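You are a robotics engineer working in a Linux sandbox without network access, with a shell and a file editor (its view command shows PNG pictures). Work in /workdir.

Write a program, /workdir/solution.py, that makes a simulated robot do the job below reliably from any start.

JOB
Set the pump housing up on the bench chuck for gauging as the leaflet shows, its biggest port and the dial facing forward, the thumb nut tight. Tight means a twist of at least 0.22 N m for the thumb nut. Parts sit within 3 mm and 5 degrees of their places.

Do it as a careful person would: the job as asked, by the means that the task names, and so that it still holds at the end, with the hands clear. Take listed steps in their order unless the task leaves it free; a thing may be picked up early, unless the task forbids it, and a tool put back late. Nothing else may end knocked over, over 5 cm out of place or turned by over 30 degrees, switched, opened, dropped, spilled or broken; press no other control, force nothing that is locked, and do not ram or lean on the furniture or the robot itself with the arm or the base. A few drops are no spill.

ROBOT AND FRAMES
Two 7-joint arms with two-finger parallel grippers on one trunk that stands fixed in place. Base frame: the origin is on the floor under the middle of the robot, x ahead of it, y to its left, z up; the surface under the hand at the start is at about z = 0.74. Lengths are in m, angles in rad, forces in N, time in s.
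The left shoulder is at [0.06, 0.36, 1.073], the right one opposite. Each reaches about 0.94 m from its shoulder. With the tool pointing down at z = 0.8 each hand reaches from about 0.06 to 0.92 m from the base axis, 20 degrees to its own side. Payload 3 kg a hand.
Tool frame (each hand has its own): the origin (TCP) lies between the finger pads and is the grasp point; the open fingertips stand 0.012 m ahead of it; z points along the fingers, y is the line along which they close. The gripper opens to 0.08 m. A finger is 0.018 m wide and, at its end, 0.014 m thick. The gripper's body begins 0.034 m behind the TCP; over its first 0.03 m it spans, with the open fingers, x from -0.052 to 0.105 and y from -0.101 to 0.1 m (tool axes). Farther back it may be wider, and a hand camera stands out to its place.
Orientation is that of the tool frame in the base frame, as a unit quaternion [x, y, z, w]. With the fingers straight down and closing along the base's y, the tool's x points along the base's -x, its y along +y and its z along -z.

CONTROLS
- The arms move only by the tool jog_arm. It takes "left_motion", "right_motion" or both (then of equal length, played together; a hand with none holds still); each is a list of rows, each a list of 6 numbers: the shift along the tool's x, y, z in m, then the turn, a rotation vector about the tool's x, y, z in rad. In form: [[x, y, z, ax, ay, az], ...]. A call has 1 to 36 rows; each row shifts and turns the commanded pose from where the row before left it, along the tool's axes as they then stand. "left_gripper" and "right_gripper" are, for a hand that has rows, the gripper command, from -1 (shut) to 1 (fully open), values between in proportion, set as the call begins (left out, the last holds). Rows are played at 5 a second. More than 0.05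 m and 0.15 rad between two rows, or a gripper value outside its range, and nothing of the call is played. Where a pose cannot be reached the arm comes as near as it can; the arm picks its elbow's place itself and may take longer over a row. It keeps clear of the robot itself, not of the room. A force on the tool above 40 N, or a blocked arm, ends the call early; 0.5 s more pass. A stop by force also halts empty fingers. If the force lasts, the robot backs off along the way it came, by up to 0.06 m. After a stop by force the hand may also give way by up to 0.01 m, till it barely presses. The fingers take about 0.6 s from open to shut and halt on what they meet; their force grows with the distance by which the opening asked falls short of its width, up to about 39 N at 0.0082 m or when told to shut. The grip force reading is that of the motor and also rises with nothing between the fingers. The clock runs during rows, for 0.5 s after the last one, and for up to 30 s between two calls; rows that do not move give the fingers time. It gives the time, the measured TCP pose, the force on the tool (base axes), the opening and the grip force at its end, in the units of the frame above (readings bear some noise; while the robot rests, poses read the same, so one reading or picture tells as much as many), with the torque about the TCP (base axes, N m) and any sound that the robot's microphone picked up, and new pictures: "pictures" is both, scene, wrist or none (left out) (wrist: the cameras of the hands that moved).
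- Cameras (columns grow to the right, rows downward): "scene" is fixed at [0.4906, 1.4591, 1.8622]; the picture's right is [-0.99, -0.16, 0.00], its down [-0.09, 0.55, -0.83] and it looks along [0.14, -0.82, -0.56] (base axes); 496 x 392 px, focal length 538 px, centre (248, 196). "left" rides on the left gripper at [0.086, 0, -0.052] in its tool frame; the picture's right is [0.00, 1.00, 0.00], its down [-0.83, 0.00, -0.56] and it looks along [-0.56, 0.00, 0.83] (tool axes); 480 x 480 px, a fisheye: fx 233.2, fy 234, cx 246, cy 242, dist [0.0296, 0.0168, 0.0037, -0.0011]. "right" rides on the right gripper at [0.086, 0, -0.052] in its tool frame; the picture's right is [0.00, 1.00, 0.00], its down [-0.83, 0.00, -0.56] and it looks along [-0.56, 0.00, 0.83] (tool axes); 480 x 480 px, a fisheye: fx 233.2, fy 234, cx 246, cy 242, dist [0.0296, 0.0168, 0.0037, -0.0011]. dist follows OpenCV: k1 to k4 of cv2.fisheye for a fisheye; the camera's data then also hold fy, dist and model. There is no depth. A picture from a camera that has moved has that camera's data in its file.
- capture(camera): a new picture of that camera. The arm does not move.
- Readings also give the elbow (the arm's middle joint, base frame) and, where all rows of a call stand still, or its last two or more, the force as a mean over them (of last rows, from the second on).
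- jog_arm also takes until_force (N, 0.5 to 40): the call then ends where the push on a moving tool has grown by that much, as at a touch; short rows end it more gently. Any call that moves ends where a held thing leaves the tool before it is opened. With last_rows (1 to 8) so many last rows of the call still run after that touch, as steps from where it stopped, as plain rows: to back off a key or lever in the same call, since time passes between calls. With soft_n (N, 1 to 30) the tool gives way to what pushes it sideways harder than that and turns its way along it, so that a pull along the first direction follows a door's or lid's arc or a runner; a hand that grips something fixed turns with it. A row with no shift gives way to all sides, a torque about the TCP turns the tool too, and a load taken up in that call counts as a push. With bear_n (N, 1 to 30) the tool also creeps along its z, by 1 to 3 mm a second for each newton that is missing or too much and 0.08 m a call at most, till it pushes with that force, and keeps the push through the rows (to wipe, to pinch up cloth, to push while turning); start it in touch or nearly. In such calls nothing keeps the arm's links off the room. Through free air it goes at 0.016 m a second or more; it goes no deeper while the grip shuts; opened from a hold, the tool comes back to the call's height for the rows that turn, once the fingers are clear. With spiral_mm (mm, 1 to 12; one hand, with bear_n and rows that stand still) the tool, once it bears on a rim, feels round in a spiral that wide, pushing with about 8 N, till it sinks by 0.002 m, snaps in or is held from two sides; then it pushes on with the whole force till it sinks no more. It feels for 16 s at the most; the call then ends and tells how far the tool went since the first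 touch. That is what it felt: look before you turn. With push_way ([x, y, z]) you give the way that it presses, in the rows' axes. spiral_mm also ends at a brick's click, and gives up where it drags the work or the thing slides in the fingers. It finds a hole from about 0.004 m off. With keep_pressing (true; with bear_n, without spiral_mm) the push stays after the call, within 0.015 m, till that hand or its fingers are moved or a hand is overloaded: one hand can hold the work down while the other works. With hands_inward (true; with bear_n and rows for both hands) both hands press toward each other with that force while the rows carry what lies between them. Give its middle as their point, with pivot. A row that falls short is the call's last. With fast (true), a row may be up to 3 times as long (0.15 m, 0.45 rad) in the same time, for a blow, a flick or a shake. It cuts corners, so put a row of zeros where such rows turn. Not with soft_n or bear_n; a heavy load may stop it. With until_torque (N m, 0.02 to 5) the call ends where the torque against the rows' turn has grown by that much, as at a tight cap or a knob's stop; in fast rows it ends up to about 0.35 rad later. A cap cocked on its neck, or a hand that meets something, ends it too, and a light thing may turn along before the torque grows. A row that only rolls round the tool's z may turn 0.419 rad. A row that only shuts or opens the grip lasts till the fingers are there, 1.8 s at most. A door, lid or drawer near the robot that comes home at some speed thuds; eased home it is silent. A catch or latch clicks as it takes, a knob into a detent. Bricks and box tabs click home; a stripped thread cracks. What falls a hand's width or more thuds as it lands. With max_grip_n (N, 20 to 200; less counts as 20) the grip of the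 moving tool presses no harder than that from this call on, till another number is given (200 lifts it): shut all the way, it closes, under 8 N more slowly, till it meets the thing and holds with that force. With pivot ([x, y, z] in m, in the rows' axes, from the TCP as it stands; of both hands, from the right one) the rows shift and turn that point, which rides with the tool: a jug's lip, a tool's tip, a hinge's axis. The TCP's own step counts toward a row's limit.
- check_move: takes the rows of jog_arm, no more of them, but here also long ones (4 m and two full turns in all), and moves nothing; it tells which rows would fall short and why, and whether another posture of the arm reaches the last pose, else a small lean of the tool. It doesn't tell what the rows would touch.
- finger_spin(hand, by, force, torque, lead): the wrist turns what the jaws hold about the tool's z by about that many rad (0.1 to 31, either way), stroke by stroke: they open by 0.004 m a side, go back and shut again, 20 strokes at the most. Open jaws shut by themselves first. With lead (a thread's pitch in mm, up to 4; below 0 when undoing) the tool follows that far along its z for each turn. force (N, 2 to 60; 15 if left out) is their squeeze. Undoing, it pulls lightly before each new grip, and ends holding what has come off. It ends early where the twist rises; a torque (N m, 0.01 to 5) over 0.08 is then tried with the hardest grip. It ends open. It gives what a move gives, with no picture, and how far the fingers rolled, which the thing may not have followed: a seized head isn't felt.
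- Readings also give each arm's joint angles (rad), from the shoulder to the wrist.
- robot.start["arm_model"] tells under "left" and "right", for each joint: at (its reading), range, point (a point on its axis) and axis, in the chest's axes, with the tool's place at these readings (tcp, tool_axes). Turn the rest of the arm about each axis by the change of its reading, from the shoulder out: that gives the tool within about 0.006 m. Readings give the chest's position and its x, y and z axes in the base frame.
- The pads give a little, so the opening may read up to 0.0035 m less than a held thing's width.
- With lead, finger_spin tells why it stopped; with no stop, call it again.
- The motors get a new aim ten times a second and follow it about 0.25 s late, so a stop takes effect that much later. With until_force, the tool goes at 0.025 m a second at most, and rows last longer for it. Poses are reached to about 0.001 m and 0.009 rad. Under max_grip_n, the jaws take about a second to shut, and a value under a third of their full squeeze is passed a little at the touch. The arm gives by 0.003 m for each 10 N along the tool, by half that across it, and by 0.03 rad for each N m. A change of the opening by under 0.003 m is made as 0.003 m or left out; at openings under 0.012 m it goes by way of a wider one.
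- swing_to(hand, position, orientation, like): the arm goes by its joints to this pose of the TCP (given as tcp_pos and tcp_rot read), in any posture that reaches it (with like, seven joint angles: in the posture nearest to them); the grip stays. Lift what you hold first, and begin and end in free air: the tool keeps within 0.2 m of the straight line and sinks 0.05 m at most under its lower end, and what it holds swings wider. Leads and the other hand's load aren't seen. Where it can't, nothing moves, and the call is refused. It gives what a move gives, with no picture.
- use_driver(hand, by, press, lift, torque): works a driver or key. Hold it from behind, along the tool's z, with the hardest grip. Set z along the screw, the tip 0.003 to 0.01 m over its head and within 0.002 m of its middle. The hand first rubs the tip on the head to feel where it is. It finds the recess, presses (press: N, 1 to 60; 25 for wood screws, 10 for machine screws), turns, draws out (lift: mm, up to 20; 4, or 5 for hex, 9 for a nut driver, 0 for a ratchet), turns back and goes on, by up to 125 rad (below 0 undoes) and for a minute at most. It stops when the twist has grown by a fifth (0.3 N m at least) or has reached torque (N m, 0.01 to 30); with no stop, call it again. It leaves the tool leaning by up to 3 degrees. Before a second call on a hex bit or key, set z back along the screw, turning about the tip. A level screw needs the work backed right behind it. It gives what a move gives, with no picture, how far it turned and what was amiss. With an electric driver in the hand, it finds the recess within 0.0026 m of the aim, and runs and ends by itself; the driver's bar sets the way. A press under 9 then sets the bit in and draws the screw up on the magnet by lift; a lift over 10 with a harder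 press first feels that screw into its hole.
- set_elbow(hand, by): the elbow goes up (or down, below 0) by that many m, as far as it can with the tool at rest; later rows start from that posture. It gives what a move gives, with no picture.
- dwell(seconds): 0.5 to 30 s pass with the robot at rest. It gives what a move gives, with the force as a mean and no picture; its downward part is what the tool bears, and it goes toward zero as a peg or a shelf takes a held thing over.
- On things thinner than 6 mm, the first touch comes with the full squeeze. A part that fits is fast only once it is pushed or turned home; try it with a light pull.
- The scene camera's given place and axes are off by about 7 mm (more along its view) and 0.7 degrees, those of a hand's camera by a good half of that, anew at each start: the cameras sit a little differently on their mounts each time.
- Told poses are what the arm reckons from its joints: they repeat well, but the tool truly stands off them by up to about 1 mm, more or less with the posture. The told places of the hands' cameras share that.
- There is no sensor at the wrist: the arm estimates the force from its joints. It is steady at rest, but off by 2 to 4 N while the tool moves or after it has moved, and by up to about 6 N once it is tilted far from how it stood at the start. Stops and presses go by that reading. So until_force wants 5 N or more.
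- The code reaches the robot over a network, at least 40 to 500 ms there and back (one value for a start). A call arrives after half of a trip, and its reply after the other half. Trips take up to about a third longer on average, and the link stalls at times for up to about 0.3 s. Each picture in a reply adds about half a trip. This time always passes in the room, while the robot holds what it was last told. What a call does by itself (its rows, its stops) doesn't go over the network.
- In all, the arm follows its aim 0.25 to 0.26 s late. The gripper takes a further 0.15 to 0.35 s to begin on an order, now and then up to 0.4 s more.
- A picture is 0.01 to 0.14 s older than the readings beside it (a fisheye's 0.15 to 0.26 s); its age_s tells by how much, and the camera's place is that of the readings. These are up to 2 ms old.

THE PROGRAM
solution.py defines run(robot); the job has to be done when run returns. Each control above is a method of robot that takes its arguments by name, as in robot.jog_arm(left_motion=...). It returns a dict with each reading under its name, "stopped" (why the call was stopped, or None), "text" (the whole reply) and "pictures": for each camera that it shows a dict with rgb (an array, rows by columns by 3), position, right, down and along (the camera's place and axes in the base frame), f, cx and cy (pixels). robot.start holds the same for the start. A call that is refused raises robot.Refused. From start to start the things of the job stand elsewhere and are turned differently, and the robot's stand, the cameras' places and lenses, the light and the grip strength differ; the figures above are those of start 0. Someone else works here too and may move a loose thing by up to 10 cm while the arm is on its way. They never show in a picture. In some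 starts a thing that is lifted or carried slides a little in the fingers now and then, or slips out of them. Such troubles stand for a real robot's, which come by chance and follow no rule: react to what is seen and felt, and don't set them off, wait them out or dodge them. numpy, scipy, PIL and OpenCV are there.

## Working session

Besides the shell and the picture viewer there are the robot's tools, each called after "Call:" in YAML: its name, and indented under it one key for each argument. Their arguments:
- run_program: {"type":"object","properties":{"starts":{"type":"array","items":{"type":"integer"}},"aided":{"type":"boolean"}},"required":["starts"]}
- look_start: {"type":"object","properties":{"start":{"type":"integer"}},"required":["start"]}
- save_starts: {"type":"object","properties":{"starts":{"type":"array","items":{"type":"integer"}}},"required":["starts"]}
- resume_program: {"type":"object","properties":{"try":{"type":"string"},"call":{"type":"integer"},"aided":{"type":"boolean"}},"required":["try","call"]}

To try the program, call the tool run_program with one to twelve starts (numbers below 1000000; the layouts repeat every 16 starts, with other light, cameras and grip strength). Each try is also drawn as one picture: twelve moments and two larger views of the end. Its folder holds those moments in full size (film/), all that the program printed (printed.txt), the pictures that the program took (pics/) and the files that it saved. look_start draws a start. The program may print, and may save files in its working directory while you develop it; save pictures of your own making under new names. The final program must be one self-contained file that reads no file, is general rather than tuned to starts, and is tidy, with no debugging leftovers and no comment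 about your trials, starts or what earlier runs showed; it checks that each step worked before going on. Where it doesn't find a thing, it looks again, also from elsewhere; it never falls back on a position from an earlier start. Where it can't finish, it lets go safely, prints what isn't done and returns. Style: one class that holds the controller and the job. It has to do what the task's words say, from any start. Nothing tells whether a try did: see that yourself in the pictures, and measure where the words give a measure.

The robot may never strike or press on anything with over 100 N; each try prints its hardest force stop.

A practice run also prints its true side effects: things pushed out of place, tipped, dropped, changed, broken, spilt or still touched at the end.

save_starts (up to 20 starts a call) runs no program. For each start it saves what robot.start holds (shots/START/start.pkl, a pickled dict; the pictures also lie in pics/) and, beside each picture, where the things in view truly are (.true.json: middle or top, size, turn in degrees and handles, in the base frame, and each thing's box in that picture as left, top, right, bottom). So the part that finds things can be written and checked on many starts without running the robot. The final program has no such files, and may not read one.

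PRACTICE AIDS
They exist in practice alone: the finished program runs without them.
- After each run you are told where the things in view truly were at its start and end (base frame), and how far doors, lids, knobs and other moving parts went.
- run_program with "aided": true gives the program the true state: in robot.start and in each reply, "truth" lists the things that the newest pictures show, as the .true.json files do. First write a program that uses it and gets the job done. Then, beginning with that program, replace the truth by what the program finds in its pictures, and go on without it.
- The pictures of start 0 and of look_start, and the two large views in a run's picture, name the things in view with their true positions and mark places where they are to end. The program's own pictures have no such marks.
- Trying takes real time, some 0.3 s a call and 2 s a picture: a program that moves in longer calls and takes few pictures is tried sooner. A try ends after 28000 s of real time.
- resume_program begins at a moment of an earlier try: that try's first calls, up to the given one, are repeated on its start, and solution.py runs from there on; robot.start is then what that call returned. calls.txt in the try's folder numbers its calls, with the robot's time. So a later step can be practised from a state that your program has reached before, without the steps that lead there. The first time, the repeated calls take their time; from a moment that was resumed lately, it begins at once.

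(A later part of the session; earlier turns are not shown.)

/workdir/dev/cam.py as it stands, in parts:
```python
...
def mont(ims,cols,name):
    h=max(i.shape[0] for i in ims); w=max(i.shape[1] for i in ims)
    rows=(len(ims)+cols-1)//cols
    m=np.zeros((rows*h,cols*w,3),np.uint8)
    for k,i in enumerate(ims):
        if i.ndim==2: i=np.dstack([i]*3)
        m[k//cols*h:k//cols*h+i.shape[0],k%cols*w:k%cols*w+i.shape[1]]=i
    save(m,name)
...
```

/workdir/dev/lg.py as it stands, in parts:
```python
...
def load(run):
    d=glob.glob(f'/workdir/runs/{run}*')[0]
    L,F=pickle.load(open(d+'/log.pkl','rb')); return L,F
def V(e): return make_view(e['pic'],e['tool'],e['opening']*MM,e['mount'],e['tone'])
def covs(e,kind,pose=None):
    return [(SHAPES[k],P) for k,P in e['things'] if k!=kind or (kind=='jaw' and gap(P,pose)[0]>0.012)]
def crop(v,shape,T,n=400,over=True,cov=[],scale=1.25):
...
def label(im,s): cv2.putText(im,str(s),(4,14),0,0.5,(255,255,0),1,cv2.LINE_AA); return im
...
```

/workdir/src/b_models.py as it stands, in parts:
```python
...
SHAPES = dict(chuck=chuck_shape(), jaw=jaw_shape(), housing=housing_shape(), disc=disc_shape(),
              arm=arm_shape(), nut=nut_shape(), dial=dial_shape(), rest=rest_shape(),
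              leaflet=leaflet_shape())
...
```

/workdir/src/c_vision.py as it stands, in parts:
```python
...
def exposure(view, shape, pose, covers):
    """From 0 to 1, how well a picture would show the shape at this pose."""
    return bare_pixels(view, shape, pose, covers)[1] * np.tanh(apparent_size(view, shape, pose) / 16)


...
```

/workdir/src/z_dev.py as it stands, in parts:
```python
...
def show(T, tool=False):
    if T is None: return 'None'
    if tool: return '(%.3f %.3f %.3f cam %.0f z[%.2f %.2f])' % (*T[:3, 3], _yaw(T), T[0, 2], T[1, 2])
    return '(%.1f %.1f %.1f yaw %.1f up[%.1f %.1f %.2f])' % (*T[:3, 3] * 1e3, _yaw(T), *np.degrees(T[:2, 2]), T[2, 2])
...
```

View /workdir/pics/a.png

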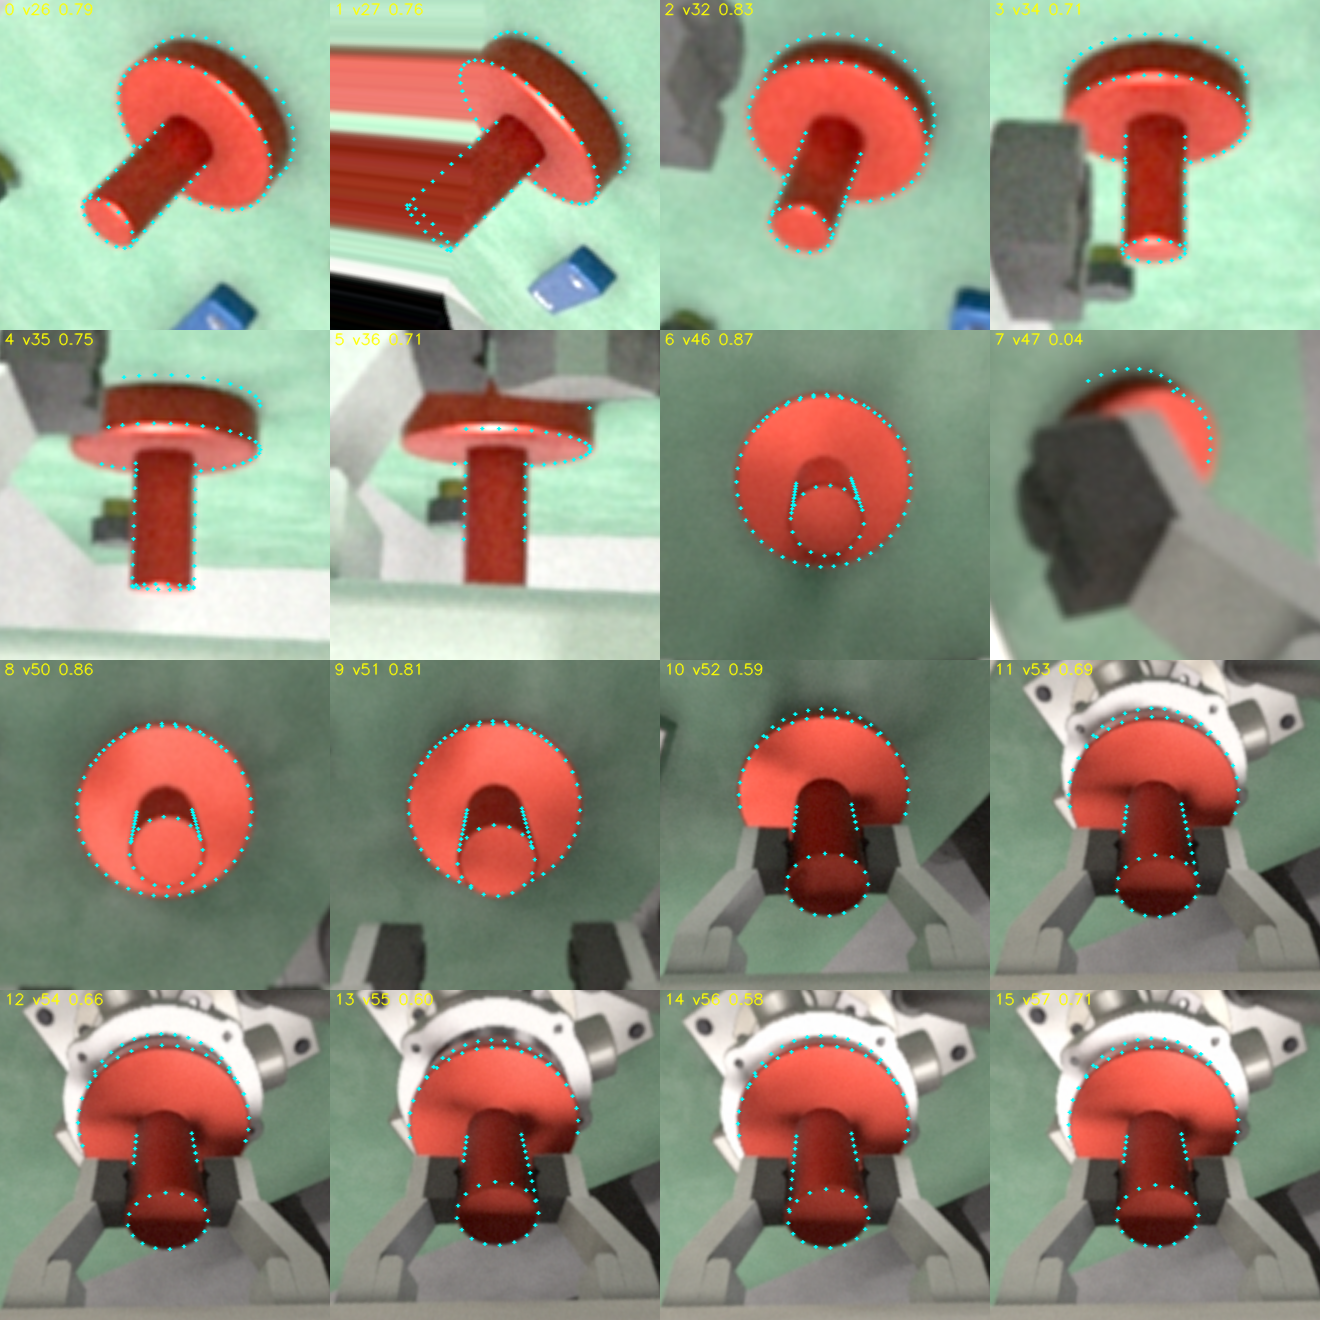

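```bash
cd /workdir/dev; python3 - <<'E'
from lg import *
L,F=load('012_start7'); L2,F2=load('012_start12'); L8,F8=load('008')
ims=[]
def add(L,F,kind,idx,over=True):
    fs=[f for f in F if f[1]==kind]
    for i in idx:
        k,_,T,sc=fs[i]; ims.append(label(crop(V(L[k]),SHAPES[kind],T,330,over,covs(L[k],kind,T),1.25 if kind!='dial' else 0.9),f'{kind}{i} v{k} {sc:.2f}'))
add(L,F,'dial',[1,2,4,7]); add(L8,F8,'dial',[0,2,4,7])
add(L,F,'nut',[1,8,9,11]); add(L,F,'nut',[0]); add(L,F,'arm',[0]); add(L,F,'disc',[4],False); add(L,F,'nut',[5],False)
mont(ims,4,'a')
e=L[47]; v=V(e); P=[p for k,p in L[46]['things'] if k=='disc'][0]; print(e['opening'],exposure(v,SHAPES['disc'],P,covs(e,'disc')), show(P), show([f for f in F if f[0]==47 and f[1]=='disc'][0][2]))
E
grep -E 'LOST|SETBACK|slid|failed|stopped|inspect' ../runs/012_start12/log.txt
```

```text
79.60000000000001 0.14010973170740607 (602 -128 740 yaw 0) (603 -126 739 yaw -1)
  LOST disc fallen False
SETBACK something has been moved t 105.0
  LOST jaw fallen False
SETBACK something has been moved t 157.2
  LOST jaw fallen True
   slid 0.41 -> 0.63 [-0.52 0.25 1.45 | -0.2 2.4 -1.0]
   slid 0.55 -> 0.64 [2.26 -0.14 -2.70 | 0.2 1.4 0.3]
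   slid 0.6 -> 0.67 [-2.62 0.21 2.27 | -0.3 -1.5 -0.6]
   slid 0.58 -> 0.67 [2.30 0.32 -1.63 | -0.6 1.7 0.1]
   stopped: stopped in row 6 (left hand): it sank and bears again, or is held from two sides; the commanded pose
   slid 0.61 -> 0.7 [1.65 -0.69 -2.09 | -0.2 -1.0 -0.1]
   slid 0.56 -> 0.68 [1.90 -0.61 -1.72 | -0.2 -0.5 -0.2]
  LOST nut fallen False
SETBACK something has been moved t 388.1
   stopped: the twist at the wrist rose to the torque asked for
inspect housing 0.86 [ 0.85 -1.85  0.04] 0.2
inspect disc 0.75 [ 0.03  0.14 -1.03] 0.6
inspect arm 0.66 [ 0.1  -0.27 -1.13] 1.1
inspect nut 0.41 [ 0.2 -0.6 -0.7] 0.3
inspect dial 0.73 [-0.77 -0.31 -0.03] 0.3
```

View /workdir/pics/a.png

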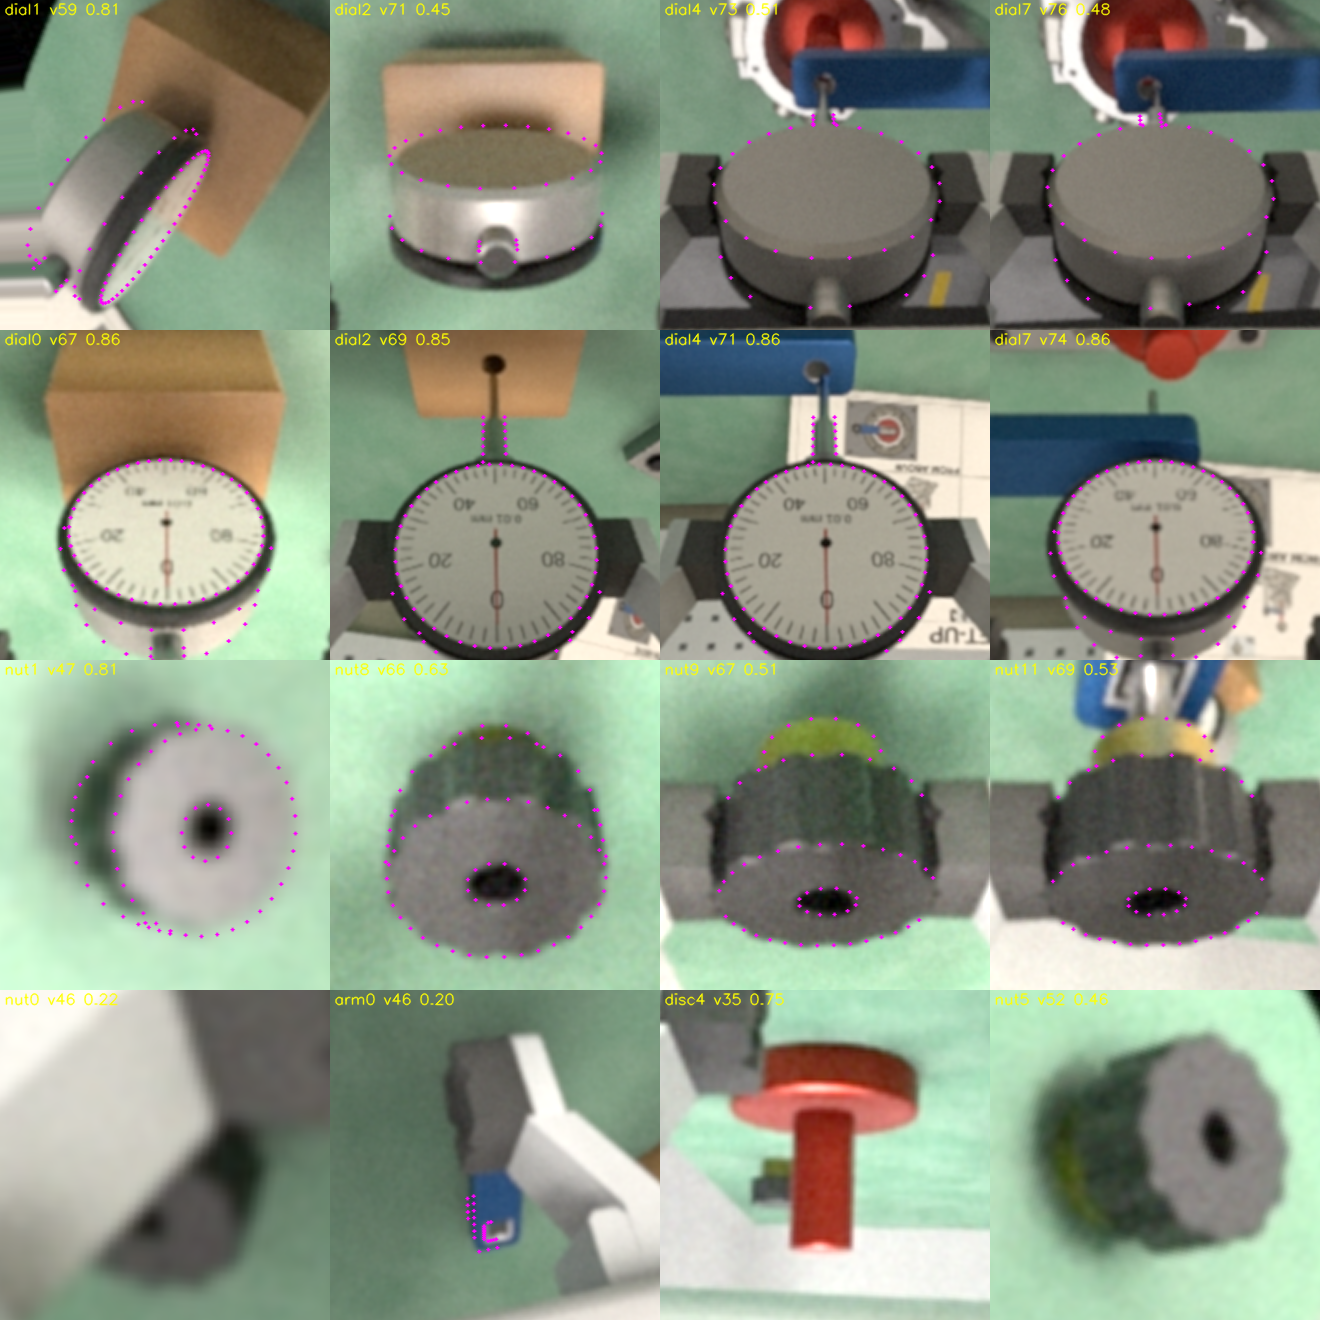

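```bash
cd /workdir; ls; wc -l src/*; cat src/a_geometry.py src/b_models.py
```

```text
dev
pics
runs
shots
solution.py
src
src_v1
start0
  178 src/a_geometry.py
  126 src/b_models.py
  285 src/c_vision.py
   80 src/d_grasps.py
  862 src/e_job.py
   51 src/z_dev.py
 1582 total
"""Sets a pump housing up on a bench chuck for gauging.

The parts are found by fitting edge models to the pictures of the hand cameras. Each part is
picked up, lined up with its seat in one picture that shows both, pressed home and checked.
"""
from functools import lru_cache
from types import SimpleNamespace

import cv2
import numpy as np
from numpy.lib.stride_tricks import sliding_window_view
from scipy.optimize import least_squares
from scipy.spatial import ConvexHull
from scipy.spatial.transform import Rotation

MM = 0.001
DEGREE = np.pi / 180
X, Y, Z = np.eye(3)


# ---------------------------------------------------------------- frames

def unit(vector):
    vector = np.asarray(vector, float)
    return vector / (np.linalg.norm(vector, axis=-1, keepdims=True) + 1e-12)


def frame(position=(0, 0, 0), rotation=None):
    pose = np.eye(4)
    pose[:3, 3] = position
    if rotation is not None:
        pose[:3, :3] = rotation
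    return pose


def turn(vector):
    return cv2.Rodrigues(np.array(vector, float))[0]


def turn_vector(rotation):
    return Rotation.from_matrix(rotation[:3, :3]).as_rotvec()


def twist(step):
    return frame(step[:3], turn(step[3:]))


def inverse(pose):
    return frame(-pose[:3, :3].T @ pose[:3, 3], pose[:3, :3].T)


def transform(pose, points):
    return np.asarray(points) @ pose[:3, :3].T + pose[:3, 3]


def shifted(pose, offset):
    return frame(pose[:3, 3] + offset, pose[:3, :3])


def level(x, y, z, degrees=0):
    return frame((x, y, z), turn(Z * degrees * DEGREE))


def axes_along(z, y):
    """The rotation whose z is as given and whose y is as near to the given one as can be."""
    z = unit(z)
    x = unit(np.cross(y, z))
    return np.column_stack([x, np.cross(z, x), z])


def swing(start, end):
    """The shortest turn that takes one direction to another, as a rotation vector."""
    axis = np.cross(start, end)
    return unit(axis) * np.arctan2(np.linalg.norm(axis), start @ end)


def gap(first, second):
    """The distance and the angle between two poses."""
    return (np.linalg.norm(first[:3, 3] - second[:3, 3]),
            np.linalg.norm(turn_vector(first[:3, :3].T @ second[:3, :3])))


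# ---------------------------------------------------------------- shapes (drawn in mm)
# An edge point is a row: place, direction, the way to its darker side (or zeros), and the
# signed radius of the rod whose outline it stands for (or zero).

def edge_rows(places, directions, dark=0.0, radius=0.0):
    ones = np.ones_like(places)
    return np.hstack([places * MM, directions * ones, dark * ones, radius * MM * ones[:, :1]])


def line(start, end, count, dark=0.0, trim=0.15, radius=0.0):
    start, end = np.array(start, float), np.array(end, float)
    places = start + np.linspace(trim, 1 - trim, count)[:, None] * (end - start)
    return edge_rows(places, unit(end - start), dark, radius)


def rod(start, end, radius, count):
    return np.vstack([line(start, end, count, trim=0, radius=side * radius) for side in (1, -1)])


def ring(centre, radius, count, dark=0, span=(0, 360), axes=np.eye(3)):
    """A circle; dark is 1 where it is darker outside and -1 where it is darker inside."""
    angles = (span[0] + (np.arange(count) + 0.5) / count * (span[1] - span[0])) * DEGREE
    outward = np.outer(np.cos(angles), axes[:, 0]) + np.outer(np.sin(angles), axes[:, 1])
    return edge_rows(centre + radius * outward, np.cross(axes[:, 2], outward), dark * outward)


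def outline(corners, z, counts, dark=0, trim=0.15):
    """The sides of a level polygon whose corners run counter-clockwise."""
    points = [np.array([*corner, z], float) for corner in corners]
    return np.vstack([line(a, b, count, dark * np.cross(unit(b - a), Z), trim)
                      for a, b, count in zip(points, points[1:] + points[:1], counts)])


def rectangle(x0, x1, y0, y1, degrees=0):
    return np.array([[x0, y0], [x1, y0], [x1, y1], [x0, y1]]) @ turn(Z * degrees * DEGREE)[:2, :2].T


def polar(radius, degrees, z):
    return np.array([radius * np.cos(degrees * DEGREE), radius * np.sin(degrees * DEGREE), z])


def prism(corners, low, high):
    return np.array([[*corner, z] for corner in corners for z in (low, high)], float)


def box(x0, x1, y0, y1, low, high):
    return prism(rectangle(x0, x1, y0, y1), low, high)


def cylinder(start, end, radius, sides=12):
    axes = axes_along(np.subtract(end, start), (0.3, 0.9, 0.1))
    rim = np.array([axes @ polar(radius, 360 * k / sides, 0) for k in range(sides)])
    return np.vstack([rim + start, rim + end])


def skin_points(hull, spacing):
    points = []
    for corners in hull.points[hull.simplices]:
        count = int(2 * np.linalg.norm(corners - corners[[1, 2, 0]], axis=1).max() / spacing) + 1
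        a, b = np.tril_indices(count + 1)
        points.append(np.column_stack([count - a, a - b, b]) @ corners / count)
    points = np.vstack(points)
    kept = np.unique(np.round(points / spacing), axis=0, return_index=True)[1]
    return np.vstack([hull.points[hull.vertices], points[kept]])


def make_shape(solids, edges=(), colour=None, spacing=8):
    """A body made of convex solids, each given by its corners, with the edges that it shows."""
    hulls = [ConvexHull(corners * MM) for corners in solids]
    planes = [np.unique(hull.equations.round(6) + 0.0, axis=0) for hull in hulls]
    corners = np.vstack(solids) * MM
    centre = (corners.min(0) + corners.max(0)) / 2
    return SimpleNamespace(
        planes=np.vstack(planes), starts=np.cumsum([0] + [len(group) for group in planes[:-1]]),
        skin=np.vstack([skin_points(hull, spacing * MM) for hull in hulls]),
        edges=np.vstack(edges) if len(edges) else None, colour=colour, centre=centre,
        radius=np.linalg.norm(corners - centre, axis=1).max())


def distance_to(shape, points):
    """A lower bound on how far points, in the shape's frame, are from it."""
    heights = points @ shape.planes[:, :3].T + shape.planes[:, 3]
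    return np.maximum.reduceat(heights, shape.starts, axis=-1).min(-1)


def screened(shape, points, eye, grow):
    """Which points, in the shape's frame, it hides from the eye if it is so much thicker."""
    normals = shape.planes[:, :3].T
    height = points @ normals + (shape.planes[:, 3] - grow)
    slope = (eye - points) @ normals
    crossing = -height / np.where(np.abs(slope) < 1e-12, 1e-12, slope)
    enters = np.maximum.reduceat(np.where(slope < 0, crossing, 0), shape.starts, axis=-1)
    leaves = np.minimum.reduceat(np.where(slope < 0, 1, crossing), shape.starts, axis=-1)
    return (np.maximum(enters, 0) < np.minimum(leaves, 1)).any(-1)


PLATE_TOP, CHUCK_TOP, JAW_SEAT, JAW_TOP = 15.3, 73.5, 37.0, 16.3
POST_Y, POST_SHOULDER = -97.0, 225.5
HOUSING_FLOOR, HOUSING_TOP = 34.0, 88.0
ARM_TOP, ARM_REACH = 14.1, 97.0
REST_TOP, DIAL_OVER_SEAT, NUT_THREAD = 50.0, 34.3, 7.5
SLOTS = (-60, 60, 180)
FACING = axes_along(X, Y)


def chuck_shape():
    """The chuck with its plate and post; the origin lies on the bench under its middle."""
    plate = rectangle(-83.7, 83.7, -129.4, 89.0)
    square = rectangle(-6, 6, POST_Y - 6, POST_Y + 6)
    post = [np.array([0, POST_Y, POST_SHOULDER + z]) for z in (-POST_SHOULDER, -40, -4, 0, 15, 26, 29)]
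    solids = [prism(plate, 0, PLATE_TOP), cylinder((0, 0, 0), Z * 28.8, 74.2, 20),
              cylinder((0, 0, 0), Z * CHUCK_TOP, 53.4, 20), cylinder(post[0], post[3], 12.9),
              cylinder(post[0], post[0] + Z * 30, 18), cylinder(post[3], post[6], 3.9, 8),
              prism(square, POST_SHOULDER, POST_SHOULDER + 11.4)]
    edges = [outline(plate, PLATE_TOP, (12,) * 4), ring(Z * 28.8, 74.2, 36), ring(Z * CHUCK_TOP, 53.4, 40),
             rod(post[1], post[2], 12.9, 6), ring(post[3], 12.8, 24), rod(post[4], post[5], 3.95, 5),
             ring(post[6], 3.0, 8), outline(square, POST_SHOULDER, (3,) * 4, trim=0.25)]
    edges += [ring((x, y, 16.9), 7.83, 10, -1) for x in (-70, 70) for y in (-115, 75)]
    for slot in SLOTS:
        edges.append(outline(rectangle(12.15, 52, -10.65, 10.65, slot), CHUCK_TOP, (12, 0, 12, 8), -1))
        edges.append(ring(polar(-41, slot, CHUCK_TOP), 5.05, 8))
        solids += [cylinder(polar(radius, slot, CHUCK_TOP), polar(radius, slot, CHUCK_TOP + 10), 3.2, 6)
                   for radius in (JAW_SEAT - 9, JAW_SEAT + 9)]
    return make_shape(solids, edges, 'grey', 12)


def jaw_shape():
    """A top jaw; the origin lies under it between the holes and x points to the nose."""
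    body = [(-18, -10.3), (25.85, -10.3), (31.8, 0), (25.85, 10.3), (-18, 10.3)]
    nose = [polar(-17.4, angle, 0)[:2] + (JAW_SEAT, 0) for angle in range(-30, 31, 15)]
    nose += [(28.5, -2.5), (28.5, 2.5)]
    edges = [outline(body, z, (10, 3, 3, 10, 6)) for z in (0, JAW_TOP)]
    edges += [line((*corner, 0), (*corner, JAW_TOP), 3, trim=0.25) for corner in body]
    edges += [ring((x, 0, JAW_TOP), 3.7, 14, -1) for x in (-9, 9)]
    edges += [outline(nose, 28.2, (2,) * 7, trim=0.25)]
    edges += [line((*nose[k], JAW_TOP), (*nose[k], 28.2), 3, trim=0.25) for k in (0, 4)]
    return make_shape([prism(body, 0, JAW_TOP), prism(nose, JAW_TOP, 28.2)], edges, 'grey', 5)


def housing_shape():
    """The pump housing; the origin lies under its bore and the biggest port faces -x."""
    holes = (-164.5, -132.5, -67.5, 22.6, 107.5)
    top = Z * HOUSING_TOP
    solids = [prism(rectangle(37, 46, -10.5, 10.5, angle), 0, HOUSING_TOP) for angle in range(0, 360, 26)]
    solids += [cylinder((0, 0, 0), Z * HOUSING_FLOOR, 40)]
    solids += [cylinder(polar(46, angle, 0), polar(46, angle, 30), 13, 8) for angle in (-131, -12, 106)]
    edges = [ring(top, 36.8, 48), ring(Z * HOUSING_FLOOR, 18.7, 16), ring(Z * HOUSING_FLOOR, 36.2, 20)]
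    for angle, following in zip(holes, holes[1:] + (holes[0] + 360,)):
        edges.append(ring(polar(44.5, angle, HOUSING_TOP), 1.95, 10, -1))
        edges.append(ring(polar(44.5, angle, HOUSING_TOP), 6.0, 5, span=(angle - 45, angle + 45)))
        if following - angle > 40:
            edges.append(ring(top, 47.15, int(following - angle) // 7, span=(angle + 13, following - 13)))
    ports = ((179.5, 54.5, 17.7), (-100.6, 59.8, 16.25), (-8, 48, 14), (84, 58, 20), (152, 74, 9), (-152, 36, 10))
    for angle, z, radius in ports:
        solids.append(cylinder(polar(44, angle, z), polar(63, angle, z), radius, 8))
    for angle, z, radius in ports[:2]:
        edges.append(ring(polar(63.2, angle, z), radius, 14, axes=axes_along(polar(1, angle, 0), Z)))
    return make_shape(solids, edges, 'grey', 10)


def disc_shape():
    return make_shape([cylinder((0, 0, 0), Z * 17.5, 36.3, 20), cylinder((0, 0, 0), Z * 70.2, 11.55)],
                      [ring(Z * 17.5, 36.3, 40), ring(Z * 0, 36.3, 40), ring(Z * 70.2, 11.55, 16),
                       rod(Z * 23, Z * 67, 11.55, 10)], 'red')


def arm_shape():
    """The gauge arm; the origin lies under the square hole and x points to the round one."""
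    bar = rectangle(-14.9, 111.4, -12.9, 12.9)
    edges = [outline(bar, z, (20, 5, 20, 5), trim=0.1) for z in (0, ARM_TOP)]
    edges += [outline(rectangle(-7.55, 7.55, -7.55, 7.55), ARM_TOP, (8,) * 4, 1),
              ring((ARM_REACH, 0, ARM_TOP), 4.0, 12)]
    return make_shape([prism(bar, 0, ARM_TOP)], edges, 'blue')


def nut_shape():
    return make_shape([cylinder(Z * 12.9, Z * 28.1, 16.4, 16), cylinder((0, 0, 0), Z * 13, 10.3)],
                      [ring(Z * 28.1, 4.45, 12), ring(Z * 28.1, 16.4, 36), ring(Z * 12.9, 16.4, 24),
                       rod(Z * 15, Z * 26, 16.8, 4), ring(Z * 0, 10.3, 16)], 'black', 5)


def dial_shape():
    """The dial gauge; the origin lies on the stem's axis in the middle and the face looks along -x."""
    return make_shape([cylinder(X * -11.9, X * 11, 27, 20), cylinder(Z * -79, Z * 34.7, 3.8, 8)],
                      [ring(X * -11.9, 25.25, 48, 1, axes=FACING), ring(X * -5.6, 28.2, 24, axes=FACING),
                       ring(X * 11, 27, 24, axes=FACING), rod(Z * 29.5, Z * 33.5, 3.85, 3),
                       rod(Z * -32, Z * -56, 3.85, 8)], 'grey', 6)


def rest_shape():
    block = rectangle(-30, 30, -35, 35)
    edges = [outline(block, z, (8,) * 4) for z in (0, REST_TOP)]
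    edges += [line((*corner, 0), (*corner, REST_TOP), 5) for corner in block]
    return make_shape([prism(block, 0, REST_TOP)], edges, 'wood', 10)


def leaflet_shape():
    """The leaflet's stand; the origin lies under the middle of its front edge."""
    face = [(0, -210, 0), (0, 210, 0), (140, 210, 262), (140, -210, 262)]
    edges = [line(face[k], face[(k + 1) % 4], count, trim=0.04) for k, count in enumerate((40, 20, 20, 20))]
    return make_shape([np.array(face + [(200, -210, 0), (200, 210, 0)], float)], edges, 'grey', 40)


@lru_cache(maxsize=None)
def finger_shape(opening):
    """Both fingers, opened by so many mm, in the tool's frame."""
    tip = box(-9.5, 9.5, 0, 14, -8, 12)
    shank = np.vstack([box(-10.5, 10.5, 5, 15, -8, -7), box(-10.5, 10.5, 5, 27, -36, -24)])
    return make_shape([(corners + Y * opening / 2) * (1, side, 1) for corners in (tip, shank)
                       for side in (1, -1)], spacing=6)


SHAPES = dict(chuck=chuck_shape(), jaw=jaw_shape(), housing=housing_shape(), disc=disc_shape(),
              arm=arm_shape(), nut=nut_shape(), dial=dial_shape(), rest=rest_shape(),
              leaflet=leaflet_shape())
GRIPPER = make_shape([np.vstack([box(-21, 21, -101, 101, -35, -34), box(-32, 32, -103, 101, -105, -80)]),
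                      box(-53, -26, -18, 18, -78, -36)], spacing=10)
WRIST = make_shape([box(70, 107, -15, 15, -82, -43), cylinder((25, 0, -92), (75, 0, -72), 7, 6),
                    cylinder(Z * -105, Z * -265, 47), box(-42, 42, 25, 90, -146, -105),
                    box(-8, 8, -98, -40, -126, -105)], spacing=12)
```

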